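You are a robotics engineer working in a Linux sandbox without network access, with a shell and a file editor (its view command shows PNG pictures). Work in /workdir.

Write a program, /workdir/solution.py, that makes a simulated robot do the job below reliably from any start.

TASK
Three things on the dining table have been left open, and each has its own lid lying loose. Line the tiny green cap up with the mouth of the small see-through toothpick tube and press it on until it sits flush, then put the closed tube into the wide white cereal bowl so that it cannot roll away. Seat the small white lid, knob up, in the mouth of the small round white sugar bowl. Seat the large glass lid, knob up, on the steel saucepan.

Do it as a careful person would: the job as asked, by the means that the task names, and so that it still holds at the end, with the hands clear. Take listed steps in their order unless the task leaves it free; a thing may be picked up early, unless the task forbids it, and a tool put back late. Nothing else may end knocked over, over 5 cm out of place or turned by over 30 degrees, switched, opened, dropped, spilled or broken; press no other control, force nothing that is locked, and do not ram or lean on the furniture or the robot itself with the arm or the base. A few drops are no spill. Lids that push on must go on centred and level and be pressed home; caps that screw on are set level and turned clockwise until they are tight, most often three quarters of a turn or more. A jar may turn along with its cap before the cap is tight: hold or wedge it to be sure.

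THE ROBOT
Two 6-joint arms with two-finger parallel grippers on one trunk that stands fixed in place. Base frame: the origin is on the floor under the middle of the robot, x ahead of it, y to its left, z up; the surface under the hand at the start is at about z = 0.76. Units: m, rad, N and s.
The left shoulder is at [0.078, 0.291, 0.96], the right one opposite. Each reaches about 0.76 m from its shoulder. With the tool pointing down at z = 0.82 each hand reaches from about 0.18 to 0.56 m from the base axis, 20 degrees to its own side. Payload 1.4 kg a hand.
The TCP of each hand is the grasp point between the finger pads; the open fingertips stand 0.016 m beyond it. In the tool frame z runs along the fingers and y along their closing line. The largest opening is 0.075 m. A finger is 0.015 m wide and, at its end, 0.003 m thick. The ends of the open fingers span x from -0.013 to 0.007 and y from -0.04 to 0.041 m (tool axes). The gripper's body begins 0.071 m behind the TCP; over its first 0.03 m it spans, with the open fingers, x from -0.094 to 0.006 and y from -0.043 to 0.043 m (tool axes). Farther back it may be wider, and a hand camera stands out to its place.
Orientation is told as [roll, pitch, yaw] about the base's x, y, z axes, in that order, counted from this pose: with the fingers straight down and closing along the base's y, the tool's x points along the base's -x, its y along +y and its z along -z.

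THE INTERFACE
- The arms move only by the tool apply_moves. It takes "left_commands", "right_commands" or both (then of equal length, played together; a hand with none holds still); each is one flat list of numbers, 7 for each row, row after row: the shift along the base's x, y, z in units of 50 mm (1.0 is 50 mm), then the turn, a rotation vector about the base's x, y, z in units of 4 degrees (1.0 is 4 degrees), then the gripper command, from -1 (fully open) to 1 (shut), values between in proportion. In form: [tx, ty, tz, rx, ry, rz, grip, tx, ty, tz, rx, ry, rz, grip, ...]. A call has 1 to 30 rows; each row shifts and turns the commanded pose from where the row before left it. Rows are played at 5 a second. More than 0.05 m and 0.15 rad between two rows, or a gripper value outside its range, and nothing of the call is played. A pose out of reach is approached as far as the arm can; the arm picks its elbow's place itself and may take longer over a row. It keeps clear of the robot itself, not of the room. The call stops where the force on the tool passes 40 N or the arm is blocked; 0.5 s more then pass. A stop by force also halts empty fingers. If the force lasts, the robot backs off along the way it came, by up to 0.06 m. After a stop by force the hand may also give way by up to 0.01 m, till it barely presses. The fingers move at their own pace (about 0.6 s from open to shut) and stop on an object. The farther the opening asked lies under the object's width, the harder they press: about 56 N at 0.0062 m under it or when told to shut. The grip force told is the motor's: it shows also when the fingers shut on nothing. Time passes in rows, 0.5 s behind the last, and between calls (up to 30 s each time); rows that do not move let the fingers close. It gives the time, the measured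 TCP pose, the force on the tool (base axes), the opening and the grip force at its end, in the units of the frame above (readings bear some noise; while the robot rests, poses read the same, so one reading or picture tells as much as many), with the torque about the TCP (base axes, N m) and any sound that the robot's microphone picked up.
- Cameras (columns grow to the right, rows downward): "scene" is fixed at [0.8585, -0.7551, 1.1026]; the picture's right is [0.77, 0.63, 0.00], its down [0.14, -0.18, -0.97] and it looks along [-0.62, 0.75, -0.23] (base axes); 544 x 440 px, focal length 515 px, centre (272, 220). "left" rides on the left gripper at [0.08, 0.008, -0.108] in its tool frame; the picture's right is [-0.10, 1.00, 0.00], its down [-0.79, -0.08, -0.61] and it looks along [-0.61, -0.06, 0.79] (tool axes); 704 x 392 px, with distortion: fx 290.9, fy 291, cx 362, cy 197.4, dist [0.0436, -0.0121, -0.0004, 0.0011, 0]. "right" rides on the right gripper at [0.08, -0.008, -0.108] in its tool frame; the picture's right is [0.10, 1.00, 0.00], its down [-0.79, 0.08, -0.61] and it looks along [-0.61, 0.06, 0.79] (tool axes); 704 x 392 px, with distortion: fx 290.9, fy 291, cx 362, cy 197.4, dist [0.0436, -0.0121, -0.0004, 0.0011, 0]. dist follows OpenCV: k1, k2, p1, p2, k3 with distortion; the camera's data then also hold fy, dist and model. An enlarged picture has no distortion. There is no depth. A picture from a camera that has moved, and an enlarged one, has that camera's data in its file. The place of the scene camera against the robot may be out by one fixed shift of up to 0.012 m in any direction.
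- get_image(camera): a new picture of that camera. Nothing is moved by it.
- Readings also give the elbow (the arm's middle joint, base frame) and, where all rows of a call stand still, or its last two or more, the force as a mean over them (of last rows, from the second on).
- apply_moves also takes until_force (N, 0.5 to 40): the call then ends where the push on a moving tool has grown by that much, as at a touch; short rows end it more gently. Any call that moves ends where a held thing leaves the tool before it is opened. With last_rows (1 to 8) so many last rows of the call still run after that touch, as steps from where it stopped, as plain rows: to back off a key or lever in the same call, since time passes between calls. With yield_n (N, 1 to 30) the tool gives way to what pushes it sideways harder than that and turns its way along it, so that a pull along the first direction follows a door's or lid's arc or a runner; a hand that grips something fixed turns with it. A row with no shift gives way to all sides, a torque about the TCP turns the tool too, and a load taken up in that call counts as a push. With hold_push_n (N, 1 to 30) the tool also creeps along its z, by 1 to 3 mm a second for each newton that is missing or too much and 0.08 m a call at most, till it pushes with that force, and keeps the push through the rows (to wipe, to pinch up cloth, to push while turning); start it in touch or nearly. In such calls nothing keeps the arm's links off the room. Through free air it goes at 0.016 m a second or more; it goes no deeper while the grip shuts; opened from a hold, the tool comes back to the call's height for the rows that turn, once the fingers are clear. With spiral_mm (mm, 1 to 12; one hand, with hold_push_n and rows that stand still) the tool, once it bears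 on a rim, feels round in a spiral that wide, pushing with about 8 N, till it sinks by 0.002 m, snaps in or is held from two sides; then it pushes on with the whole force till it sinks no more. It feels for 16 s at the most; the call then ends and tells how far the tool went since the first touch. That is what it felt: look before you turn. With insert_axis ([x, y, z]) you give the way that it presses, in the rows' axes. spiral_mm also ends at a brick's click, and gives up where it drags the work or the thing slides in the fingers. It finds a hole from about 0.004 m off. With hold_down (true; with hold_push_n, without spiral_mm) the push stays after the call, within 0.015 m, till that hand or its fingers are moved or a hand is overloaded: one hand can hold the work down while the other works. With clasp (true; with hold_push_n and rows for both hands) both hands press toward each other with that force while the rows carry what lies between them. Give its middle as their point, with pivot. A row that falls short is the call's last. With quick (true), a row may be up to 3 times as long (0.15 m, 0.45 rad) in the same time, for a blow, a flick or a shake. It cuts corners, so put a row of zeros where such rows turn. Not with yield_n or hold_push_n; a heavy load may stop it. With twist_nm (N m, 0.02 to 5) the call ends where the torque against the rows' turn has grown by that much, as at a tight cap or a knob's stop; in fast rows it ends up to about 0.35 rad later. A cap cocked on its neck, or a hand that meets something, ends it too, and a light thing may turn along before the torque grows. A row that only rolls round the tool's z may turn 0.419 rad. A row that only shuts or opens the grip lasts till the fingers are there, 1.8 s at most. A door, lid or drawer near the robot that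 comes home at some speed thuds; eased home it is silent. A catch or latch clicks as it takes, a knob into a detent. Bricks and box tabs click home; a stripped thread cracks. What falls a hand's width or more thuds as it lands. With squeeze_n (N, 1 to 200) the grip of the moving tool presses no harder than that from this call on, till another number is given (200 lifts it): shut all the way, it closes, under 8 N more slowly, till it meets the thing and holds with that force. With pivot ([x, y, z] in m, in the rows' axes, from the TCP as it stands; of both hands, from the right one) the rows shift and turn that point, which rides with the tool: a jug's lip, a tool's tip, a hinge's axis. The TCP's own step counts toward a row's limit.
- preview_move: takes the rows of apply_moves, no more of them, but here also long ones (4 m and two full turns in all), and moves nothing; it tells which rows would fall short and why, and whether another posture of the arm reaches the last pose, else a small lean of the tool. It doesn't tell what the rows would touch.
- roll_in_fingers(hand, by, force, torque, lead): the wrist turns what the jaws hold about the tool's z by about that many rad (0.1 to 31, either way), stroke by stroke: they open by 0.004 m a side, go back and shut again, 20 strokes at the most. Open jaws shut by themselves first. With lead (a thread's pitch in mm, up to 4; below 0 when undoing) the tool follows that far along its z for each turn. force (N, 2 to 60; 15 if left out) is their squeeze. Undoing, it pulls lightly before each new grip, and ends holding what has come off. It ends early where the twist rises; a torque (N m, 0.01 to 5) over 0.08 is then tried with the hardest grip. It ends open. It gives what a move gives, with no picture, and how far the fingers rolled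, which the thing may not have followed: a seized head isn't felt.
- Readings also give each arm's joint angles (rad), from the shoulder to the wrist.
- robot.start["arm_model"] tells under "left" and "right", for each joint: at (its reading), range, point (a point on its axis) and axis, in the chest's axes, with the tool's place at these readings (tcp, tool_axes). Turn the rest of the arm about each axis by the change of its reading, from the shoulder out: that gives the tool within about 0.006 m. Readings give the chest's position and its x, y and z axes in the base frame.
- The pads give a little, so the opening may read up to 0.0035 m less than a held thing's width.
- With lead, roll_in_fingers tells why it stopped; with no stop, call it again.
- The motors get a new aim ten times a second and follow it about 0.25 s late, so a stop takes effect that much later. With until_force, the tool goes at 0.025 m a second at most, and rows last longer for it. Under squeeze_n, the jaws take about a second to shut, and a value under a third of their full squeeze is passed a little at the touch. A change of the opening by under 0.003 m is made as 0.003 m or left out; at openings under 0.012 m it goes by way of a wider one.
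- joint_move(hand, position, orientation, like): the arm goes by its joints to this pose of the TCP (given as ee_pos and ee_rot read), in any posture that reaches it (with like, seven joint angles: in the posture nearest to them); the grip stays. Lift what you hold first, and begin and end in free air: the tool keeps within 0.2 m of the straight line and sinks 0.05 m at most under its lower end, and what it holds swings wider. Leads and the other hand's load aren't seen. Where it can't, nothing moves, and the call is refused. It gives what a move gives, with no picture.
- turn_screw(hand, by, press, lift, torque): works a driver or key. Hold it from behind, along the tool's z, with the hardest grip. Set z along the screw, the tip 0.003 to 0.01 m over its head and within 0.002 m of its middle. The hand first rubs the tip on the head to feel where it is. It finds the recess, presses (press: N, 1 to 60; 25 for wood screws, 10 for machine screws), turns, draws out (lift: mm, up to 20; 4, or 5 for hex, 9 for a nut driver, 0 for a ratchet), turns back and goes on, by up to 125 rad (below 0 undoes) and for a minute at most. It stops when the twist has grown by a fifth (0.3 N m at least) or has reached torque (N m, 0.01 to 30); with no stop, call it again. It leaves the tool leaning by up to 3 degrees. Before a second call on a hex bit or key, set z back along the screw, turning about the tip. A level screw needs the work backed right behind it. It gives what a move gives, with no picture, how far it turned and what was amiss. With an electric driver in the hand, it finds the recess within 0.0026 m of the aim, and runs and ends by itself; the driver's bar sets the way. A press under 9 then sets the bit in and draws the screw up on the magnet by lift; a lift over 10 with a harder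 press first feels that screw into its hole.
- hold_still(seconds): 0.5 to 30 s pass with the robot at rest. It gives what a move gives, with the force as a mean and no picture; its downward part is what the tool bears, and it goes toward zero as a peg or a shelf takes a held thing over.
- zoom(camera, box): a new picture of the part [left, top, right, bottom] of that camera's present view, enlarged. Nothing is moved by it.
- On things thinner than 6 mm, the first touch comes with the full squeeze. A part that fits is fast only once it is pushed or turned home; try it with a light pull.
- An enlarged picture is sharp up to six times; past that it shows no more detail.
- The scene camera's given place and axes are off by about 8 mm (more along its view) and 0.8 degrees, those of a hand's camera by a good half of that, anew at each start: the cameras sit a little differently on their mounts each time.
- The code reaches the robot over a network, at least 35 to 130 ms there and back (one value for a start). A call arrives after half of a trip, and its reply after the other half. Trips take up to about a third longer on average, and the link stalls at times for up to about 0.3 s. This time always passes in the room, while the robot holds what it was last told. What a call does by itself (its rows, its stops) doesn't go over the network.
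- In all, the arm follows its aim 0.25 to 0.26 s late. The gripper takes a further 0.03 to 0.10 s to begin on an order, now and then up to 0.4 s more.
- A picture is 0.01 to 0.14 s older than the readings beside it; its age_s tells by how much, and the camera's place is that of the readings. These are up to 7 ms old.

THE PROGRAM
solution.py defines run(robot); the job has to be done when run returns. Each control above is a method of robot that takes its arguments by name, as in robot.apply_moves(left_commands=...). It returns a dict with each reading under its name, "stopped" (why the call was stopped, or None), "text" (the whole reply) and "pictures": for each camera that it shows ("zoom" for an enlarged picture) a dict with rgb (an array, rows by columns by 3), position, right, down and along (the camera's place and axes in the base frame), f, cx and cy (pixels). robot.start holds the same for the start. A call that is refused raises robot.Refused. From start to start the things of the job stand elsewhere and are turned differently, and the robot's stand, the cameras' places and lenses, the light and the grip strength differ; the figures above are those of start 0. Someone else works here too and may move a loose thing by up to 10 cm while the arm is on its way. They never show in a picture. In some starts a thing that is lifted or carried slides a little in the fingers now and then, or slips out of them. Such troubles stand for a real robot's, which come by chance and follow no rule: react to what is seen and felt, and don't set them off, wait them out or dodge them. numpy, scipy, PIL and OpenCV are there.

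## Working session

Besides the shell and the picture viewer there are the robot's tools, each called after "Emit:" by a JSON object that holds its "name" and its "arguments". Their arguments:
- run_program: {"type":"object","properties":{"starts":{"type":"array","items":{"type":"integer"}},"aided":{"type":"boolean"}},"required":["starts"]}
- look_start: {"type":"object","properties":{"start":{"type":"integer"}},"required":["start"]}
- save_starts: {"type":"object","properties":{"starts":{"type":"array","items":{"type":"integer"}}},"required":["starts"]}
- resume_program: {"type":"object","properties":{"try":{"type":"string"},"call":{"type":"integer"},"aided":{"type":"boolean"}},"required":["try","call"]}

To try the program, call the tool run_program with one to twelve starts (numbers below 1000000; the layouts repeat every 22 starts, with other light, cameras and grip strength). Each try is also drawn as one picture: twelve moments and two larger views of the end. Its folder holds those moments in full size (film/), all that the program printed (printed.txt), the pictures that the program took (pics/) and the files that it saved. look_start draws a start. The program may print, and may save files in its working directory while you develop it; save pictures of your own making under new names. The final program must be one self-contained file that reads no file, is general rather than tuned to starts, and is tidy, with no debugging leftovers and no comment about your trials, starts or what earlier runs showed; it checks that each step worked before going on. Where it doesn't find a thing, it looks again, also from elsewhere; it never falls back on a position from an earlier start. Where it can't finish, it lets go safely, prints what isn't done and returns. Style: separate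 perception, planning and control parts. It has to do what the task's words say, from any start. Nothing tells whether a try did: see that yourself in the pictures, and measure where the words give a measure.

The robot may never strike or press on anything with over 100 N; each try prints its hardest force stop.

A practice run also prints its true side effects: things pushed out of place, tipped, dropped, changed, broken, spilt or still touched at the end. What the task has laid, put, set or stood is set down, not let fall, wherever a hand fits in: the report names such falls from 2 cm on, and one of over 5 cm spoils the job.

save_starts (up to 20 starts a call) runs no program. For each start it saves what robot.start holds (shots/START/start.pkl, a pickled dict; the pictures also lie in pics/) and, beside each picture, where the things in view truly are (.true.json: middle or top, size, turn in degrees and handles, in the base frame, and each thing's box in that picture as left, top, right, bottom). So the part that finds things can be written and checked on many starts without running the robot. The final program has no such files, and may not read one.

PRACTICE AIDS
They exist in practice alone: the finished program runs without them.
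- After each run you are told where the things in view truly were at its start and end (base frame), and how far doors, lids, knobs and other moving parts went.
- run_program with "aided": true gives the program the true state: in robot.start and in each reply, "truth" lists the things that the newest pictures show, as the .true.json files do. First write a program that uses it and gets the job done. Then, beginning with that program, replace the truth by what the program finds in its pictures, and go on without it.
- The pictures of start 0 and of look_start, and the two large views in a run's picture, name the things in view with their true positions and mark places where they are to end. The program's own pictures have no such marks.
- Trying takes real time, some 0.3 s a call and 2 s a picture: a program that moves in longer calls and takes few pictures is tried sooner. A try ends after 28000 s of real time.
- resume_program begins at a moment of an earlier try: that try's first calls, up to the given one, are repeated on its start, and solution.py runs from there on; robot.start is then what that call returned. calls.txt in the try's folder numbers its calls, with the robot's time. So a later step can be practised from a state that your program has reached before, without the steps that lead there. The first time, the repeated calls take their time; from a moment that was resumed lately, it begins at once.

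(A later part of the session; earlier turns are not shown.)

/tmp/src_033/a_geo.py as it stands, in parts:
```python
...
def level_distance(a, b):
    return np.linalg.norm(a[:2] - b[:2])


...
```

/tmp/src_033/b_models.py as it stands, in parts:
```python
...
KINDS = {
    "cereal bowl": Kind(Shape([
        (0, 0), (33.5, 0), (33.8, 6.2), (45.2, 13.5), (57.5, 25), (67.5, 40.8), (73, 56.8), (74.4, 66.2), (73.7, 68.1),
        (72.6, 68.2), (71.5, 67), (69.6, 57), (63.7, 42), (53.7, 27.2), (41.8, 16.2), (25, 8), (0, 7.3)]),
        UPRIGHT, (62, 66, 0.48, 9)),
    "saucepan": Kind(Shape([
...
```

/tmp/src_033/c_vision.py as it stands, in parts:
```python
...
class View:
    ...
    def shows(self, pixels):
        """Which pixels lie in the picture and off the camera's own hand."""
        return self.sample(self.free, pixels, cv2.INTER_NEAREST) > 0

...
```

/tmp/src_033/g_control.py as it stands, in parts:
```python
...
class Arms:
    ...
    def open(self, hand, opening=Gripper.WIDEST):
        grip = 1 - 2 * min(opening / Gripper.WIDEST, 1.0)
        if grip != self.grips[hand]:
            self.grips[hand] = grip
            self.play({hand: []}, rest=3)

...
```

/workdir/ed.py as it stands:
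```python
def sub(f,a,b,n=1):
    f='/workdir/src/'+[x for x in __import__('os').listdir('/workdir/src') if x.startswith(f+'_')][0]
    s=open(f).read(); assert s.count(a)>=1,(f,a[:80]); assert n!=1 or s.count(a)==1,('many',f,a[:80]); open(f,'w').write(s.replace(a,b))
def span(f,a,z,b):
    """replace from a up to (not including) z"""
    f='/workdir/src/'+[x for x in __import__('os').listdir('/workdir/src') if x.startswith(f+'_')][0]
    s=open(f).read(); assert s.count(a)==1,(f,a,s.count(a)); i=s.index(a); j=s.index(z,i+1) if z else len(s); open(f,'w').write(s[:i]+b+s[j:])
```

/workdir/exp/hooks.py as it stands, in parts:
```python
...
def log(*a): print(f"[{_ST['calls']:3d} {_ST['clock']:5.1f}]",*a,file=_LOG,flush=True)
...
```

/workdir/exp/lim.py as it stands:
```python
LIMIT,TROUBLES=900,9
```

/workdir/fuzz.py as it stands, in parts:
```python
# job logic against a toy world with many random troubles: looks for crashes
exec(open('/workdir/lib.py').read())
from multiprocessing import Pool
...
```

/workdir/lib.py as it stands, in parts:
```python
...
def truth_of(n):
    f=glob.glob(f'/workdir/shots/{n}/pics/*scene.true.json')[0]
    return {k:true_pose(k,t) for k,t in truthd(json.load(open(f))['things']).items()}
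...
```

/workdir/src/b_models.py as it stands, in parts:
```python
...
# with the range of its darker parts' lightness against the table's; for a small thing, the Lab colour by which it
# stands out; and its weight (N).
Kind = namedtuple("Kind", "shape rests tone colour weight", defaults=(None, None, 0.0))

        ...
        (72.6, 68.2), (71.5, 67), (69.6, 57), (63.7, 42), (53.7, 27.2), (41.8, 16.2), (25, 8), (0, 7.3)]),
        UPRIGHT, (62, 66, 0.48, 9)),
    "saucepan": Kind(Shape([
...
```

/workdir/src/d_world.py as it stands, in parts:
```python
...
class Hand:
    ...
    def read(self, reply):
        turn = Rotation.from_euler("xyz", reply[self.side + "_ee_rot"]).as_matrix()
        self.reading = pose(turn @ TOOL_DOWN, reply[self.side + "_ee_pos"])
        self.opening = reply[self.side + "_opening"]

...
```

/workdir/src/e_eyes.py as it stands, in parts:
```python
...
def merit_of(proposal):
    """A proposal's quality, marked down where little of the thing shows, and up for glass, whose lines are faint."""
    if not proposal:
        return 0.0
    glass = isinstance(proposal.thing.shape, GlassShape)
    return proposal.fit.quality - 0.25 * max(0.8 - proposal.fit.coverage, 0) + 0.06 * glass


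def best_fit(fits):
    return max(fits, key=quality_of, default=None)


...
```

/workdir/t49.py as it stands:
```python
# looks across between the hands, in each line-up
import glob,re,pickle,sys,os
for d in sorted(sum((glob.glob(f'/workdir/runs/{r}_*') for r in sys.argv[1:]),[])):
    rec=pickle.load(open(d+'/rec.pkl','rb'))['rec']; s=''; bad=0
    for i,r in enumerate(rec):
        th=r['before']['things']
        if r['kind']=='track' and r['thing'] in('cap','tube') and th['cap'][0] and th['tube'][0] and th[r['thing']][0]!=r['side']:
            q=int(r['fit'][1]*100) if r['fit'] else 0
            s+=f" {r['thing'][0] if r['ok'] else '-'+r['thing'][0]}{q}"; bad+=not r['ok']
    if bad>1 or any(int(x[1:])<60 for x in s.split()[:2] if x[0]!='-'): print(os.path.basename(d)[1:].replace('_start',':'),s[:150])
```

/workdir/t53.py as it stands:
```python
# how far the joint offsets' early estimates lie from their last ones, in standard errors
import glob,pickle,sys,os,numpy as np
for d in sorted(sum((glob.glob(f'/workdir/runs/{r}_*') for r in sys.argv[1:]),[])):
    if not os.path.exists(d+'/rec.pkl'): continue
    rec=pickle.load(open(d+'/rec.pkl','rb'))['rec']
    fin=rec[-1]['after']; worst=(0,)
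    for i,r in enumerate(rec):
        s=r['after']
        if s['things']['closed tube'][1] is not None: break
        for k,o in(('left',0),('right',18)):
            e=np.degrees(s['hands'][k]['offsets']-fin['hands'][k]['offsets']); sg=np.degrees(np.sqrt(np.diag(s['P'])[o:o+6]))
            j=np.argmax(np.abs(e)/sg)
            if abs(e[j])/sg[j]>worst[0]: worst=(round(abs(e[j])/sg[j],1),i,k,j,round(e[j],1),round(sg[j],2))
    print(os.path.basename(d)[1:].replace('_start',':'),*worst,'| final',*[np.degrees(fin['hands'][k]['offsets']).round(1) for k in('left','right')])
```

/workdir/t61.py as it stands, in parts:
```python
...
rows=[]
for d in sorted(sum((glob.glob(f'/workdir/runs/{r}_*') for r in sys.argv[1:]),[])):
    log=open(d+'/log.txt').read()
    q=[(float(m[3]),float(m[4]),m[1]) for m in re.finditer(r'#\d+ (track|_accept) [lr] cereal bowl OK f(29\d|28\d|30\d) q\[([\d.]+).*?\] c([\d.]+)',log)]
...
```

```bash
cd /workdir; sed -n 135,160p src/b_models.py; grep -n "GlassShape\|merit_of" src/[a-h]_*.py | cut -c1-110
```

```text
        UPRIGHT, (19, 56, 0, 0.45), weight=3.0),
    "sugar bowl": Kind(Shape([
        (0, 0), (28.7, 0), (29.9, 2.9), (31, 6.5), (37.8, 15), (43, 24.8), (44.5, 33.6), (42.4, 44.3), (38.1, 56.5),
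        (37.7, 59), (39, 61.5), (38.6, 63.8), (37.1, 65), (35.5, 64.6), (34.5, 62.4), (34.8, 57.2), (40.9, 34.2),
        (27.9, 10.1), (0, 8.1)]),
        UPRIGHT, (40, 36, 0.33, 9)),
    "sugar lid": Kind(Shape([
        (0, 0), (33, 0), (33.2, 7.1), (38.6, 7.1), (39, 8.7), (38.1, 10.1), (29.9, 14.1), (19.9, 17.9), (7.9, 20.6),
        (5.2, 23.3), (5.3, 26.1), (8.9, 27.8), (9.8, 30.9), (8.6, 34.2), (5.4, 35.9), (0, 36.1)]),
        UPRIGHT, (30, 14, 0.45, 9), weight=0.7),
    "cap": Kind(Shape([
        (0, 16), (9.1, 16), (9.1, 0, LINE), (11.2, 0, LINE), (11.2, 17.05), (10.65, 17.75, LINE), (0, 17.75)]),
        UPRIGHT + [TOOL_DOWN] + LYING, colour=GREEN),
    "tube": Kind(Shape(
        TUBE_BODY + [(9.05, 35.4, LINE), (9.05, 49.5, LINE), (7.75, 49.5, LINE), (7.75, 36), (0, 36)]),
        LYING + UPRIGHT + [TOOL_DOWN], colour=BEIGE),
    "closed tube": Kind(Shape(
        TUBE_BODY + [(11.2, 35.6, LINE), (11.2, 52.65), (10.65, 53.35, LINE), (0, 53.35)]),
        LYING + UPRIGHT + [TOOL_DOWN], colour=GREEN),
}


class Gripper:
    """The hand's parts as convex hulls in the tool frame."""

    # A finger by levels (mm): z, its near and far edge in x, and its thickness. It takes more room than it shows.
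src/b_models.py:89:class GlassShape(Shape):
src/b_models.py:131:    "glass lid": Kind(GlassShape(
src/e_eyes.py:12:def merit_of(proposal):
src/e_eyes.py:16:    glass = isinstance(proposal.thing.shape, GlassShape)
src/e_eyes.py:196:        while found and merit_of(max(found, key=merit_of)) > merit_of(best) + 0.02:
src/e_eyes.py:197:            best = max(found, key=merit_of)
src/e_eyes.py:201:        return max(found, key=merit_of, default=None)
src/e_eyes.py:220:        for proposal in sorted(filter(None, proposals), key=merit_of, reverse=True):
src/e_eyes.py:221:            if merit_of(proposal) > self.FAIR + 0.08 and not self._place_taken(proposal):
src/e_eyes.py:245:            if merit_of(found[-1][1]) > self.GOOD - 0.06:
src/e_eyes.py:247:        close, proposal = max(found, key=lambda entry: merit_of(entry[1]), default=(None, No
src/e_eyes.py:248:        if merit_of(proposal) > self.FAIR + 0.06:
```

```bash
cd /workdir; python3 - <<'EOF'
exec(open('ed.py').read())
sub('b','''# stands out; and its weight (N).
Kind = namedtuple("Kind", "shape rests tone colour weight", defaults=(None, None, 0.0))''','''# stands out; its weight (N); and the credit that a match earns, which is more for faint lines, and less for a plain
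# contour that other round things share.
Kind = namedtuple("Kind", "shape rests tone colour weight credit", defaults=(None, None, 0.0, 0.0))''')
sub('b','UPRIGHT, (62, 66, 0.48, 9)),','UPRIGHT, (62, 66, 0.48, 9), credit=-0.13),')
sub('b','UPRIGHT, (19, 56, 0, 0.45), weight=3.0),','UPRIGHT, (19, 56, 0, 0.45), weight=3.0, credit=0.06),')
span('e','''    """A proposal's quality, marked down''','def best_fit','''    """A proposal's quality with its kind's credit, marked down where little of the thing shows."""
    if not proposal:
        return 0.0
    return proposal.fit.quality + proposal.thing.kind.credit - 0.25 * max(0.8 - proposal.fit.coverage, 0)


''')
EOF
sed -n 1,25p src/e_eyes.py; ./mkx.sh exp/lim.py
```

```text
# ---------------------------------------------------------------------------------------------------------------------
# Perception: looking for the things and keeping track of them
# ---------------------------------------------------------------------------------------------------------------------

Proposal = namedtuple("Proposal", "thing resting fit")


def quality_of(fit):
    return fit.quality if fit else 0.0


def merit_of(proposal):
    """A proposal's quality with its kind's credit, marked down where little of the thing shows."""
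    if not proposal:
        return 0.0
    return proposal.fit.quality + proposal.thing.kind.credit - 0.25 * max(0.8 - proposal.fit.coverage, 0)


def best_fit(fits):
    return max(fits, key=quality_of, default=None)


def in_work_area(point):
    return 0.15 < point[0] < 0.88 and abs(point[1]) < 0.62

built
```

```bash
cd /workdir; cat > t62.py <<'EOF'
exec(open('/workdir/lib.py').read())
import re
for d in sorted(sum((glob.glob(f'/workdir/runs/{r}_*') for r in sys.argv[1:]),[])):
    tr=truth_of(int(d.split('start')[-1])%22); log=open(d+'/log.txt').read(); log=log[:log.index('>> stow_tube')]
    for m in re.finditer(r'#(\d+) propose [lr] ([a-z ]+) OK f\d+ q\[([\d.]+)\] c([\d.]+) +at \[ *(-?\d+) +(-?\d+)',log):
        name,q,c=m[2],float(m[3]),float(m[4]); p=np.array([int(m[5]),int(m[6]),0])/1000
        merit=q-0.25*max(0.8-c,0)+KINDS[name].credit
        if name not in('cap','tube') and level_distance(p,tr[name][:3,3])>0.07 and merit>0.48: print(os.path.basename(d),m[1],name,round(merit,2),[o for o in tr if level_distance(p,tr[o][:3,3])<0.07],p[:2])
EOF
python3 t62.py 023 024 028 029 030 033
```

```text
023_start101 3 sugar bowl 0.59 [] [ 0.521 -0.223]
024_start111 0 cereal bowl 0.49 ['glass lid'] [0.433 0.205]
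024_start111 7 glass lid 0.5 [] [0.823 0.335]
024_start111 8 sugar bowl 0.51 [] [0.805 0.348]
024_start112 1 saucepan 0.52 ['cereal bowl'] [0.566 0.022]
024_start115 3 sugar bowl 0.55 [] [ 0.734 -0.459]
024_start129 0 cereal bowl 0.52 ['glass lid'] [0.386 0.256]
028_start118 0 cereal bowl 0.54 ['glass lid'] [0.352 0.163]
028_start121 1 saucepan 0.5 ['glass lid'] [0.369 0.122]
028_start135 0 cereal bowl 0.53 ['glass lid'] [0.381 0.256]
028_start135 9 glass lid 0.53 [] [0.809 0.387]
028_start151 0 cereal bowl 0.49 ['glass lid'] [0.387 0.262]
029_start201 10 sugar bowl 0.5 ['cereal bowl'] [0.683 0.012]
029_start203 4 sugar lid 0.8 [] [ 0.481 -0.417]
029_start209 4 sugar lid 0.49 ['cereal bowl'] [ 0.743 -0.012]
029_start211 4 sugar lid 0.8 [] [ 0.37  -0.224]
030_start213 12 sugar bowl 0.58 ['sugar lid'] [ 0.392 -0.233]
030_start217 4 sugar lid 0.68 [] [ 0.591 -0.206]
030_start265 0 cereal bowl 0.5 ['glass lid'] [0.443 0.217]
030_start265 10 sugar bowl 0.49 [] [0.841 0.378]
033_start223 0 cereal bowl 0.51 ['glass lid'] [0.379 0.249]
033_start238 7 cereal bowl 0.5 [] [ 0.611 -0.056]
033_start331 10 sugar bowl 0.48 [] [0.853 0.372]
```

Emit:
{"name": "run_program", "arguments": {"starts": [238,216,219,111,135,206,403,404,405,406,407,408]}}

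```text
start 238: the program ran to its end; ended at 397 s after 202 calls; force stops 0; side effects: none; picture: runs/034_start238/film.png
truly, at the start (base frame, m): sugar bowl lid middle [0.55, -0.236, 0.778], turned -21.0 degrees; sugar bowl middle [0.667, -0.161, 0.792], turned -3.0 degrees; toothpick tube middle [0.575, -0.001, 0.77], turned 90.0 degrees; cereal bowl middle [0.68, -0.01, 0.794], turned 90.0 degrees; saucepan lid middle [0.387, 0.295, 0.789], turned 77.0 degrees; saucepan middle [0.68, 0.313, 0.809], turned 90.0 degrees; lid middle [0.55, 0.09, 0.769], turned 90.0 degrees
truly, at the end (base frame, m): sugar bowl lid middle [0.667, -0.161, 0.836], turned -14.0 degrees; sugar bowl middle [0.666, -0.161, 0.792], turned -3.0 degrees; toothpick tube middle [0.677, -0.01, 0.779], turned 61.0 degrees; cereal bowl middle [0.68, -0.01, 0.794], turned 90.0 degrees; saucepan lid middle [0.679, 0.231, 0.876], turned 18.0 degrees; saucepan middle [0.68, 0.314, 0.809], turned 90.0 degrees
Trouble: the sugar lid doesn't sit right
All done.

start 216: the program ran to its end; ended at 346 s after 163 calls; force stops 0; side effects: none; picture: runs/034_start216/film.png
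truly, at the start (base frame, m): sugar bowl lid middle [0.55, -0.236, 0.778], turned -21.0 degrees; sugar bowl middle [0.667, -0.161, 0.792], turned -3.0 degrees; toothpick tube middle [0.575, -0.001, 0.77], turned 90.0 degrees; cereal bowl middle [0.68, -0.01, 0.794], turned 90.0 degrees; saucepan lid middle [0.387, 0.295, 0.789], turned 76.0 degrees; saucepan middle [0.68, 0.313, 0.809], turned 90.0 degrees; lid middle [0.55, 0.09, 0.769], turned 90.0 degrees
truly, at the end (base frame, m): sugar bowl lid middle [0.669, -0.16, 0.836], turned -44.0 degrees; sugar bowl middle [0.668, -0.161, 0.792], turned -3.0 degrees; toothpick tube middle [0.681, -0.005, 0.779], turned 64.0 degrees; cereal bowl middle [0.68, -0.01, 0.794], turned 90.0 degrees; saucepan lid middle [0.681, 0.231, 0.876], turned 16.0 degrees; saucepan middle [0.68, 0.313, 0.809], turned 90.0 degrees
All done.

start 219: the program ran to its end; ended at 319 s after 157 calls; force stops 0; side effects: none; picture: runs/034_start219/film.png
truly, at the start (base frame, m): sugar bowl lid middle [0.492, -0.184, 0.778], turned -101.0 degrees; sugar bowl middle [0.609, -0.121, 0.792], turned 2.0 degrees; toothpick tube middle [0.525, 0.049, 0.77], turned 90.0 degrees; cereal bowl middle [0.661, 0.031, 0.794], turned 92.0 degrees; saucepan lid middle [0.389, 0.312, 0.789], turned 14.0 degrees; saucepan middle [0.63, 0.363, 0.809], turned 90.0 degrees; lid middle [0.5, 0.14, 0.769], turned 90.0 degrees; lid middle [0.6, -0.705, 0.997], turned 90.0 degrees; orange flask middle [0.6, -0.705, 0.884], turned 90.0 degrees
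truly, at the end (base frame, m): sugar bowl lid middle [0.609, -0.122, 0.836], turned -55.0 degrees; sugar bowl middle [0.609, -0.122, 0.792], turned 2.0 degrees; toothpick tube middle [0.664, 0.033, 0.779], turned 69.0 degrees; cereal bowl middle [0.661, 0.031, 0.794], turned 92.0 degrees; saucepan lid middle [0.63, 0.28, 0.875], turned 66.0 degrees; saucepan middle [0.63, 0.363, 0.809], turned 90.0 degrees
All done.

start 111: the program ran to its end; ended at 412 s after 197 calls; force stops 0; side effects: none; picture: runs/034_start111/film.png
truly, at the start (base frame, m): sugar bowl lid middle [0.529, -0.14, 0.778], turned -9.0 degrees; sugar bowl middle [0.691, -0.2, 0.792], turned -160.0 degrees; toothpick tube middle [0.625, -0.001, 0.77], turned 90.0 degrees; cereal bowl middle [0.75, -0.031, 0.794], turned 95.0 degrees; saucepan lid middle [0.474, 0.249, 0.789], turned 32.0 degrees; saucepan middle [0.73, 0.313, 0.809], turned 90.0 degrees; lid middle [0.6, 0.09, 0.769], turned 90.0 degrees
truly, at the end (base frame, m): sugar bowl lid middle [0.691, -0.2, 0.836], turned 13.0 degrees; sugar bowl middle [0.691, -0.2, 0.792], turned -160.0 degrees; cereal bowl middle [0.75, -0.031, 0.794], turned 95.0 degrees; saucepan lid middle [0.729, 0.231, 0.876], turned -13.0 degrees; saucepan middle [0.73, 0.313, 0.809], turned 90.0 degrees
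Trouble: the fingers didn't get round the cap
All done.

start 135: the program ran to its end; ended at 347 s after 164 calls; force stops 0; side effects: none; picture: runs/034_start135/film.png
truly, at the start (base frame, m): sugar bowl lid middle [0.513, -0.09, 0.778], turned -104.0 degrees; sugar bowl middle [0.702, -0.194, 0.792], turned 102.0 degrees; toothpick tube middle [0.575, -0.001, 0.77], turned 90.0 degrees; cereal bowl middle [0.68, -0.01, 0.794], turned 90.0 degrees; saucepan lid middle [0.422, 0.258, 0.789], turned 86.0 degrees; saucepan middle [0.68, 0.313, 0.809], turned 90.0 degrees; lid middle [0.55, 0.09, 0.769], turned 90.0 degrees
truly, at the end (base frame, m): sugar bowl lid middle [0.703, -0.194, 0.836], turned -149.0 degrees; sugar bowl middle [0.701, -0.194, 0.792], turned 101.0 degrees; toothpick tube middle [0.679, -0.01, 0.779], turned 61.0 degrees; cereal bowl middle [0.68, -0.01, 0.794], turned 90.0 degrees; saucepan lid middle [0.679, 0.231, 0.876], turned 138.0 degrees; saucepan middle [0.68, 0.313, 0.809], turned 90.0 degrees
All done.

start 206: the program ran to its end; ended at 323 s after 176 calls; force stops 0; side effects: none; picture: runs/034_start206/film.png
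truly, at the start (base frame, m): sugar bowl lid middle [0.457, -0.198, 0.778], turned -171.0 degrees; sugar bowl middle [0.667, -0.328, 0.792], turned 10.0 degrees; toothpick tube middle [0.525, -0.101, 0.77], turned 90.0 degrees; cereal bowl middle [0.638, -0.113, 0.794], turned -90.0 degrees; saucepan lid middle [0.381, 0.18, 0.789], turned 112.0 degrees; saucepan middle [0.63, 0.213, 0.809], turned 90.0 degrees; lid middle [0.5, -0.01, 0.769], turned 90.0 degrees
truly, at the end (base frame, m): sugar bowl lid middle [0.667, -0.327, 0.836], turned -141.0 degrees; sugar bowl middle [0.667, -0.327, 0.792], turned 10.0 degrees; toothpick tube middle [0.641, -0.118, 0.779], turned 61.0 degrees; cereal bowl middle [0.638, -0.113, 0.794], turned -90.0 degrees; saucepan lid middle [0.631, 0.129, 0.875], turned 172.0 degrees; saucepan middle [0.63, 0.213, 0.809], turned 90.0 degrees; lid middle [0.623, -0.109, 0.779], turned 62.0 degrees
All done.

start 403: the program ran to its end; ended at 467 s after 235 calls; force stops 0; side effects: none; picture: runs/034_start403/film.png
truly, at the start (base frame, m): sugar bowl lid middle [0.418, -0.12, 0.778], turned 4.0 degrees; sugar bowl middle [0.651, -0.185, 0.792], turned 134.0 degrees; toothpick tube middle [0.525, 0.049, 0.77], turned 90.0 degrees; cereal bowl middle [0.63, 0.04, 0.794], turned 90.0 degrees; saucepan lid middle [0.379, 0.284, 0.789], turned 104.0 degrees; saucepan middle [0.63, 0.363, 0.809], turned 90.0 degrees; lid middle [0.5, 0.14, 0.769], turned 90.0 degrees; lid middle [0.6, -0.705, 0.997], turned 90.0 degrees; orange flask middle [0.6, -0.705, 0.884], turned 90.0 degrees
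truly, at the end (base frame, m): sugar bowl lid middle [0.651, -0.186, 0.836], turned -64.0 degrees; sugar bowl middle [0.651, -0.185, 0.792], turned 135.0 degrees; toothpick tube middle [0.573, -0.03, 0.779], turned 57.0 degrees; cereal bowl middle [0.573, -0.028, 0.794], turned 76.0 degrees; saucepan lid middle [0.631, 0.28, 0.875], turned 52.0 degrees; saucepan middle [0.63, 0.363, 0.809], turned 90.0 degrees; lid middle [0.555, -0.02, 0.779], turned 58.0 degrees
Trouble: no way to grip the tube
All done.

start 404: the program ran to its end; ended at 400 s after 174 calls; force stops 0; side effects: none; picture: runs/034_start404/film.png
truly, at the start (base frame, m): sugar bowl lid middle [0.457, -0.198, 0.778], turned -171.0 degrees; sugar bowl middle [0.667, -0.328, 0.792], turned 10.0 degrees; toothpick tube middle [0.525, -0.101, 0.77], turned 90.0 degrees; cereal bowl middle [0.638, -0.113, 0.794], turned -90.0 degrees; saucepan lid middle [0.381, 0.18, 0.789], turned 112.0 degrees; saucepan middle [0.63, 0.213, 0.809], turned 90.0 degrees; lid middle [0.5, -0.01, 0.769], turned 90.0 degrees
truly, at the end (base frame, m): sugar bowl lid middle [0.666, -0.328, 0.836], turned 134.0 degrees; sugar bowl middle [0.666, -0.328, 0.792], turned 10.0 degrees; toothpick tube middle [0.639, -0.116, 0.779], turned 60.0 degrees; cereal bowl middle [0.638, -0.113, 0.794], turned -90.0 degrees; saucepan lid middle [0.63, 0.129, 0.876], turned 172.0 degrees; saucepan middle [0.63, 0.213, 0.809], turned 90.0 degrees; lid middle [0.621, -0.106, 0.779], turned 60.0 degrees
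Trouble: the sugar lid isn't where it was
All done.

start 405: the program ran to its end; ended at 302 s after 160 calls; force stops 0; side effects: none; picture: runs/034_start405/film.png
truly, at the start (base frame, m): sugar bowl lid middle [0.494, -0.305, 0.778], turned 127.0 degrees; sugar bowl middle [0.619, -0.325, 0.792], turned 108.0 degrees; toothpick tube middle [0.525, -0.051, 0.77], turned 90.0 degrees; cereal bowl middle [0.655, -0.083, 0.794], turned -81.0 degrees; saucepan lid middle [0.363, 0.161, 0.789], turned 78.0 degrees; saucepan middle [0.63, 0.263, 0.809], turned 90.0 degrees; lid middle [0.5, 0.04, 0.769], turned 90.0 degrees
truly, at the end (base frame, m): sugar bowl lid middle [0.619, -0.325, 0.836], turned 164.0 degrees; sugar bowl middle [0.619, -0.325, 0.792], turned 108.0 degrees; toothpick tube middle [0.652, -0.083, 0.779], turned 55.0 degrees; cereal bowl middle [0.655, -0.083, 0.794], turned -81.0 degrees; saucepan lid middle [0.63, 0.179, 0.876], turned 146.0 degrees; saucepan middle [0.63, 0.263, 0.809], turned 90.0 degrees
All done.

start 406: the program ran to its end; ended at 275 s after 152 calls; force stops 0; side effects: none; picture: runs/034_start406/film.png
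truly, at the start (base frame, m): sugar bowl lid middle [0.404, -0.082, 0.778], turned 28.0 degrees; sugar bowl middle [0.605, -0.079, 0.792], turned -4.0 degrees; toothpick tube middle [0.475, 0.099, 0.77], turned 90.0 degrees; cereal bowl middle [0.611, 0.101, 0.794], turned -92.0 degrees; saucepan lid middle [0.35, 0.395, 0.789], turned 69.0 degrees; saucepan middle [0.58, 0.413, 0.809], turned 90.0 degrees; lid middle [0.45, 0.19, 0.769], turned 90.0 degrees; orange flask middle [0.55, -0.655, 0.884], turned 90.0 degrees; lid middle [0.55, -0.655, 0.997], turned 90.0 degrees
truly, at the end (base frame, m): sugar bowl lid middle [0.605, -0.079, 0.836], turned 65.0 degrees; sugar bowl middle [0.605, -0.079, 0.792], turned -4.0 degrees; toothpick tube middle [0.617, 0.097, 0.793], turned 70.0 degrees; cereal bowl middle [0.611, 0.101, 0.794], turned -92.0 degrees; saucepan lid middle [0.581, 0.331, 0.876], turned 114.0 degrees; saucepan middle [0.58, 0.413, 0.809], turned 90.0 degrees; lid middle [0.55, -0.655, 0.997], turned 90.0 degrees; orange flask middle [0.55, -0.655, 0.884], turned 90.0 degrees; lid middle [0.617, 0.097, 0.813], turned 70.0 degrees
All done.

start 407: the program ran to its end; ended at 320 s after 172 calls; force stops 0; side effects: none; picture: runs/034_start407/film.png
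truly, at the start (base frame, m): sugar bowl lid middle [0.494, -0.134, 0.778], turned -119.0 degrees; sugar bowl middle [0.636, -0.258, 0.792], turned -56.0 degrees; toothpick tube middle [0.575, -0.001, 0.77], turned 90.0 degrees; cereal bowl middle [0.699, -0.014, 0.794], turned 180.0 degrees; saucepan lid middle [0.403, 0.117, 0.789], turned 79.0 degrees; saucepan middle [0.68, 0.313, 0.809], turned 90.0 degrees; lid middle [0.55, 0.09, 0.769], turned 90.0 degrees
truly, at the end (base frame, m): sugar bowl lid middle [0.636, -0.259, 0.836], turned -97.0 degrees; sugar bowl middle [0.636, -0.258, 0.792], turned -56.0 degrees; toothpick tube middle [0.697, -0.014, 0.779], turned 64.0 degrees; cereal bowl middle [0.699, -0.014, 0.794], turned 180.0 degrees; saucepan lid middle [0.68, 0.23, 0.875], turned 146.0 degrees; saucepan middle [0.68, 0.313, 0.809], turned 90.0 degrees
All done.

start 408: the program ran to its end; ended at 304 s after 167 calls; force stops 0; side effects: none; picture: runs/034_start408/film.png
truly, at the start (base frame, m): sugar bowl lid middle [0.457, -0.342, 0.778], turned -39.0 degrees; sugar bowl middle [0.659, -0.267, 0.792], turned 82.0 degrees; toothpick tube middle [0.475, -0.101, 0.77], turned 90.0 degrees; cereal bowl middle [0.596, -0.091, 0.794], turned -179.0 degrees; saucepan lid middle [0.323, 0.184, 0.789], turned -147.0 degrees; saucepan middle [0.58, 0.213, 0.809], turned 90.0 degrees; lid middle [0.45, -0.01, 0.769], turned 90.0 degrees
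truly, at the end (base frame, m): sugar bowl lid middle [0.66, -0.266, 0.836], turned 15.0 degrees; sugar bowl middle [0.659, -0.267, 0.792], turned 82.0 degrees; toothpick tube middle [0.596, -0.088, 0.779], turned 55.0 degrees; cereal bowl middle [0.596, -0.091, 0.794], turned -179.0 degrees; saucepan lid middle [0.578, 0.13, 0.876], turned -72.0 degrees; saucepan middle [0.58, 0.213, 0.809], turned 90.0 degrees; lid middle [0.58, -0.077, 0.779], turned 55.0 degrees
All done.
```

```bash
cd /workdir; ./lg 034_start403 '>>|<<|Trouble|_accept|MISS' 170 | head -90
```

```text
[0 0.0] >> survey
[0 0.0] #1 propose l saucepan MISS f291 q[0.46 0.28] c0.43 1.0s
[0 0.0] #5 _accept l sugar lid OK f291 q[0.86] c1.00 at [424 -124 778]
[0 0.0] #6 _accept l glass lid OK f291 q[0.7] c0.95 at [388 283 789]
[0 0.0] #7 _accept l cereal bowl OK f291 q[0.8] c0.53 at [626 45 794]
[0 0.0] #12 _accept r saucepan OK f291 q[0.77] c0.49 at [632 296 805]
[2 15.1] >> locate cereal bowl saucepan glass lid sugar bowl sugar lid cap tube
[4 18.6] #17 _accept l sugar bowl OK f291 q[0.71] c0.96 at [652 -184 792]
[5 18.6] #19 _accept l cap OK f1761 q[0.86] c1.00 at [501 141 769] ax [0 0 1]
[6 18.6] #20 propose l tube MISS f1748 q[0.34 0.34] c0.80 1.2s
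[8 18.6] #23 _accept l tube OK f1750 q[0.7] c1.00 at [524 50 771] ax [1 0 -0]
[8 18.6] >> stow_tube closed tube cereal bowl
[8 18.6] >> fetch_both
[8 18.6] >> locate tube cap
[8 18.6] >> locate cap
[8 18.6] >> pick cap [left] 
[8 18.6] >> locate cap
[10 36.9] #26 track l sugar bowl MISS f291 q[0.37 0.37] c0.23 1.1s
[11 36.9] >> close_in left cap T[2 0 19]z[-0.34 0 -0.94] T[498 143 778]z[0.32 -0.13 -0.94]
[23 52.1] >> locate tube cap
[23 52.1] >> locate tube
[23 52.1] >> pick tube [right] 
[23 52.1] >> locate tube
[26 63.0] #33 track r cereal bowl MISS f291 q[0.32 0.27] c0.69 3.0s
[26 63.0] #37 _accept r cereal bowl OK f291 q[0.89] c0.90 at [570 -36 794]
[27 63.0] >> locate tube
[27 63.0] >> stow_tube closed tube cereal bowl
[27 63.0] >> fetch_both
[27 63.0] >> locate tube cap
[27 63.0] >> look_at tube 0.2600 tube cap
[30 79.1] #44 _accept r tube OK f1060 q[0.71] c1.00 at [523 41 771] ax [1 -0.01 0 ]
[30 79.1] >> locate tube
[30 79.1] >> put_down left [[left],None]
[40 100.4] >> let_go left 0.0436 0.0030 0.0698
[42 103.4] >> pick tube [left,right] [T[-2 0 -17]z[0 0 1],T[-6 0 -16]z[0.17 0 0.98],T[-10 0 -15]z[0.34 0 0.94],T[-14 0 -13]z[0.5 0 0.87]]
[42 103.4] >> locate tube
[47 114.2] >> close_in left tube T[-2 25 11]z[0 -1 0] T[524 44 781]z[-0.01 -0.5 -0.87]
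[58 127.3] >> put_down left [[right],None]
[66 141.3] >> let_go left 0.0716 0.0030 0.0698
[68 144.5] >> pick tube [right] 
[68 144.5] >> locate tube
[68 144.5] >> look_at tube 0.2600 tube
[72 150.5] #56 propose l tube MISS f923 q[0.34 0.31] c1.00 1.5s
[73 150.5] #57 propose l tube MISS f1508 q[0.3 0.29] c1.00 1.8s
[75 150.5] #59 propose l tube MISS f1372 q[0.29 0.29] c0.91 1.9s
[76 150.5] #61 _accept l tube OK f1111 q[0.58] c1.00 at [504 69 771] ax [0.97 -0.26 0 ]
[80 170.2] >> close_in right tube T[7 0 4]z[-0.77 0 0.64] T[482 74 778]z[0.62 -0.17 -0.77]
[91 185.6] >> locate tube cap
[91 185.6] >> look_at cap 0.2600 tube cap
[94 194.6] #73 track l glass lid MISS f291 q[0.54 0.52] c0.24 4.4s
[95 194.6] #76 _accept l cap OK f1740 q[0.86] c1.00 at [439 26 769] ax [0 0 1]
[95 194.6] >> locate cap
[95 194.6] >> pick cap [left] 
[95 194.6] >> locate cap
[98 206.8] >> close_in left cap T[2 0 19]z[-0.34 0 -0.94] T[436 29 778]z[0.27 -0.21 -0.94]
[113 224.8] >> locate tube cap
[113 224.8] >> locate tube cap
[113 224.8] >> line_up
[129 255.7] >> hook
[132 259.9] >> slide_on
[136 269.2] >> press_home
[142 279.2] >> locate closed tube cereal bowl
[153 304.1] >> let_go left 0.0360 0.0080 0.1745
[155 308.1] >> locate closed tube
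[155 308.1] >> look_at closed tube 0.2600 closed tube
[159 313.7] #118 _accept l closed tube OK f963 q[0.75] c0.95 at [570 -43 777] ax [-0.83 0.56 0.02]
[159 313.7] >> seat_lid sugar lid sugar bowl
[159 313.7] >> locate sugar lid sugar bowl
[159 313.7] >> locate sugar lid
[159 313.7] >> pick sugar lid [left,right] 
[159 313.7] >> locate sugar lid
[164 326.1] >> close_in right sugar lid T[20 0 32]z[-0.67 0 -0.74] T[414 -137 797]z[0.17 0.65 -0.74]
[175 346.6] >> locate sugar bowl
[190 370.3] >> let_go right 0.0406 0.0040 0.0698
[192 373.9] >> look_at sugar lid 0.2390
[196 379.2] >> seat_lid glass lid saucepan
[196 379.2] >> locate glass lid saucepan
[196 379.2] >> locate glass lid
[196 379.2] >> pick glass lid [left,right] 
[196 379.2] >> locate glass lid
[199 385.7] >> close_in left glass lid T[34 0 41]z[-0.67 0 -0.74] T[387 274 814]z[0.41 0.53 -0.74]
[209 411.4] >> locate saucepan
[225 445.2] >> let_go left 0.0620 0.0040 0.0698
[227 449.6] >> look_at glass lid 0.2893
[230 454.9] #159 track l sugar lid MISS f291 q[0.47 0.47] c0.15 
```

```bash
cd /workdir; python3 t53.py 034; python3 t49.py 034; ./sm 034 | tail -14
```

```text
34:111 2.3 12 right 3 -3.3 1.41 | final [ 0.1  0.5  0.   1.7 -0.   2.7] [-0.6  0.4  0.2  2.  -0.6 -0.9]
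34:135 1.8 5 right 4 2.6 1.4 | final [-0.4  0.2 -0.  -1.3 -1.  -1.1] [-1.1  0.4 -0.2 -0.8 -2.6 -0.2]
34:206 1.8 32 right 3 -1.4 0.76 | final [ 1.  -0.3  0.9  0.8 -0.1 -1.1] [-0.1  1.  -0.7  4.7  2.1 -4. ]
34:216 2.2 0 right 4 3.1 1.4 | final [-1.3  0.1  0.4  0.4 -0.6  2.6] [-0.9  0.7 -1.1  0.9 -3.1  1.2]
34:219 5.3 12 left 0 3.6 0.68 | final [-3.4  1.1 -0.7  2.8 -2.2 -0.8] [ 3.4  0.1 -0.8 -4.4  2.4 -2.1]
34:238 2.9 31 left 0 1.6 0.55 | final [-1.1 -0.1  0.6  0.2 -0.7  2.2] [-0.5  0.6 -1.   1.6 -3.1  1.8]
34:403 3.3 24 left 0 -1.6 0.48 | final [ 1.3 -0.1  0.1 -2.  -0.8 -0.1] [-1.9  0.9 -0.5  2.8 -1.1 -4.4]
34:404 2.5 25 right 3 -2.1 0.82 | final [ 0.7  0.2  0.1  1.5 -0.  -1.2] [ 0.2  1.1 -0.9  4.4  1.9 -4.2]
34:405 2.4 35 right 5 -1.8 0.75 | final [-0.2  0.1  0.3 -1.3  0.4 -3.1] [ 0.3  0.7 -0.7  1.  -0.7  3.3]
34:406 2.1 8 left 5 4.1 1.96 | final [-0.3 -0.1  0.6  0.4 -2.2 -3.8] [ 0.1  0.4 -0.   1.5  0.7 -2.2]
34:407 4.3 6 right 4 -2.8 0.66 | final [-0.4  0.6  0.   2.  -1.2 -1.1] [ 0.9  0.5 -0.3  2.1  2.3 -2.8]
34:408 2.5 32 right 4 -1.0 0.42 | final [ 0.5  0.5 -0.5  0.4  1.  -1. ] [ 0.5  0.4 -0.3  1.5  1.2 -0.4]
34:403  c89 t58 c80 t58 c78 t55 c82 t53 t58 c73 t68
34:404  c81 t55 c77 t57 c74 t60 c79 t55 c69 t60 c83 t57
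034_start216 [163 342.8] END pics 62 cpu 140 hooks:1/5 gap:0.0010 
034_start219 [157 313.3] END pics 61 cpu 126 hooks:1/5 gap:0.0006 
034_start238 [202 394.5] END pics 75 cpu 149 hooks:1/4 gap:0.0011 
[120 245.2] == seated sugar lid False [1.9 -1.7 3 ] 5.5
[120 245.2] !! TROUBLE in seat_lid the sugar lid doesn't sit right
[120 245.2] == seated sugar lid False [1.9 -1.7 3 ] 5.5
034_start403 [235 463.9] END pics 87 cpu 160 hooks:1/4 gap:0.0003 
[27 63.0] !! TROUBLE in pick no way to grip the tube
034_start404 [174 395.5] END pics 66 cpu 174 hooks:1/4 gap:0.0002 
[96 200.1] !! TROUBLE in close_in the sugar lid isn't where it was
034_start405 [160 298.9] END pics 63 cpu 90 hooks:1/4 gap:0.0011 
034_start406 [152 269.5] END pics 61 cpu 92 hooks:1/4 gap:0.0006 
034_start407 [172 315.1] END pics 68 cpu 103 hooks:1/5 gap:0.0007 
034_start408 [167 302.0] END pics 68 cpu 103 hooks:1/4 gap:0.0006 
```

```bash
cd /workdir; ./lg 034_start111 'closed tube OK|TROUBLE|let_go' 170 | tail -8; ./lg 034_start111 'cap|mv|TROUBLE' 200 | sed -n 1,45p | tail -32
```

```text
[30 78.0] !! TROUBLE in close_in the fingers didn't get round the cap
[96 191.9] #85 track l closed tube OK f811 q[0.73 0.73] c0.68 in [-0.1 0.1 -0.1] 0.1 at [741 -37 881] ax [-0.58 0.28 0.77]
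[101 199.1] >> let_go left 0.0360 0.0080 0.1745
[107 209.2] #92 propose l closed tube OK f1772 q[0.44] c1.00 at [816 506 771] 1.3s
[117 233.4] #109 propose l closed tube OK f1748 q[0.81] c0.43 at [738 -33 779] 1.1s
[117 233.4] #110 _accept l closed tube OK f1748 q[0.81] c0.43 at [738 -32 778] ax [-0.88 0.47 0.01]
[148 299.6] >> let_go right 0.0409 0.0040 0.0698
[187 383.3] >> let_go left 0.0621 0.0040 0.0698
[19 67.7] mv l4 [573 97 807] F[-7 2 1] o43.9 off [-2.2 2.9 -0.9] 0.5
[20 67.7] #40 track l cap OK f1566 q[0.88 0.25] c1.00 in [3.5 -0.1 0.7] 0.1 at [592 83 768] ax [0 0 1]
[21 69.4] mv l3 [589 91 794] F[-7 2 2] o43.9 off [0.7 -1 0.4] 0.3
[22 69.4] #41 track l cap OK f1425 q[0.86 0.86] c1.00 in [0.2 -0.2 0.3] 0.1 at [592 83 768] ax [0 0 1]
[23 71.1] mv l3 [596 90 786] F[-5 2 1] o43.9 off [0.8 0.8 1.2] 0.3
[24 72.1] mv l2 [597 88 785] F[-4 2 1] o43.9 off [1.1 -0.8 0.8] 0.2
[25 73.4] mv l3 [597 88 786] F[4 -2 -1] o43.9 off [1.7 -1.2 2 ] 0.2
[26 73.4] #42 track l cap OK f1340 q[0.85 0.38] c1.00 in [-1.7 0.9 0.2] 0.1 at [593 82 768] ax [0 0 1]
[27 74.9] mv l2 [595 88 784] F[5 -2 -1] o43.9 off [-0.2 1 -1.5] 0.1
[28 75.9] mv l2 [594 88 784] F[0 0 -2] o43.9 off [-0.9 1.3 -1.2] 0.2
[29 77.0] mv l2 [594 87 784] F[0 1 -2] o43.9 off [-1.1 -0.2 -0.9] 0.4
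[30 78.0] mv l2 [597 86 788] F[2 -1 -1] o43.9 off [2 -1.2 2.9] 0.4
[30 78.0] !! TROUBLE in close_in the fingers didn't get round the cap
[30 78.0] >> locate tube cap
[30 78.0] >> locate cap
[30 78.0] >> pick cap [left] 
[30 78.0] >> locate cap
[31 80.0] mv l3 [597 85 788] F[-2 1 -1] o75.1 
[32 84.5] mv l19 [571 84 853] F[0 0 2] o75.1 off [0.8 0.1 0.4] 0.3
[34 84.5] #46 track l cap OK f1582 q[0.84 0.44] c1.00 in [-1.6 -1.1 0.6] 0.4 at [592 83 768] ax [0 0 1]
[34 84.5] >> close_in left cap T[4 0 20]z[-0.5 0 -0.87] T[587 82 779]z[0.5 0 -0.87]
[35 88.6] mv l3 [569 84 849] F[-6 3 0] o43.9 
[36 90.3] mv l5 [575 84 805] F[-6 3 1] o43.9 off [-4.1 0.7 -5.5] 1.3
[37 90.3] #47 track l cap OK f1480 q[0.84 0.36] c1.00 in [1.8 -0.1 0.5] 0.0 at [592 83 768] ax [0 0 1]
[38 92.0] mv l3 [588 82 796] F[-5 2 1] o43.9 off [-0.5 -3.7 1.7] 0.4
[39 92.0] #48 track l cap OK f1357 q[0.82 0.82] c1.00 in [1.3 0 0.4] 0.1 at [592 83 768] ax [0 0 1]
[40 93.7] mv l3 [597 88 786] F[-8 3 1] o43.9 off [1.8 1.2 1.6] 0.6
[41 94.7] mv l2 [595 84 786] F[-7 3 1] o43.9 off [0.1 -2.1 1.6] 0.5
[42 95.8] mv l2 [596 87 783] F[-7 3 1] o43.9 off [0.8 1.4 -0.8] 0.2
[43 95.8] #49 track l cap OK f1280 q[0.81 0.81] c1.00 in [0.5 -0.2 0.1] 0.2 at [592 83 768] ax [0 0 1]
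[44 97.4] mv l3 [594 86 784] F[5 -2 -1] o43.9 off [-1 -0.4 -0.1] 0.2
[45 99.5] mv l3 [592 86 783] F[2 -1 -1] o21.8 {'squeeze_n': 35} 
```

```bash
cd /workdir; python3 show.py 034_start111 s=0.6 110n 110 && echo ok
```

```text
ok
```

View /workdir/v/a.png

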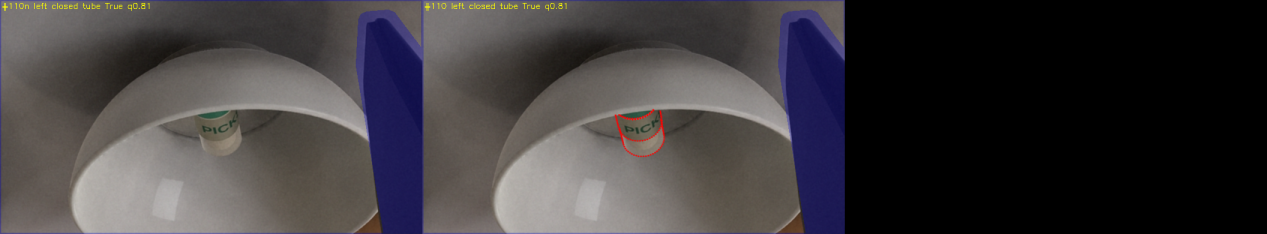

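```bash
cd /workdir; (timeout 3000 python3 fuzz.py "range(100,124)" > /tmp/fuzz_out.txt 2>&1 &) ; sleep 1; echo started
```

```text
started
```

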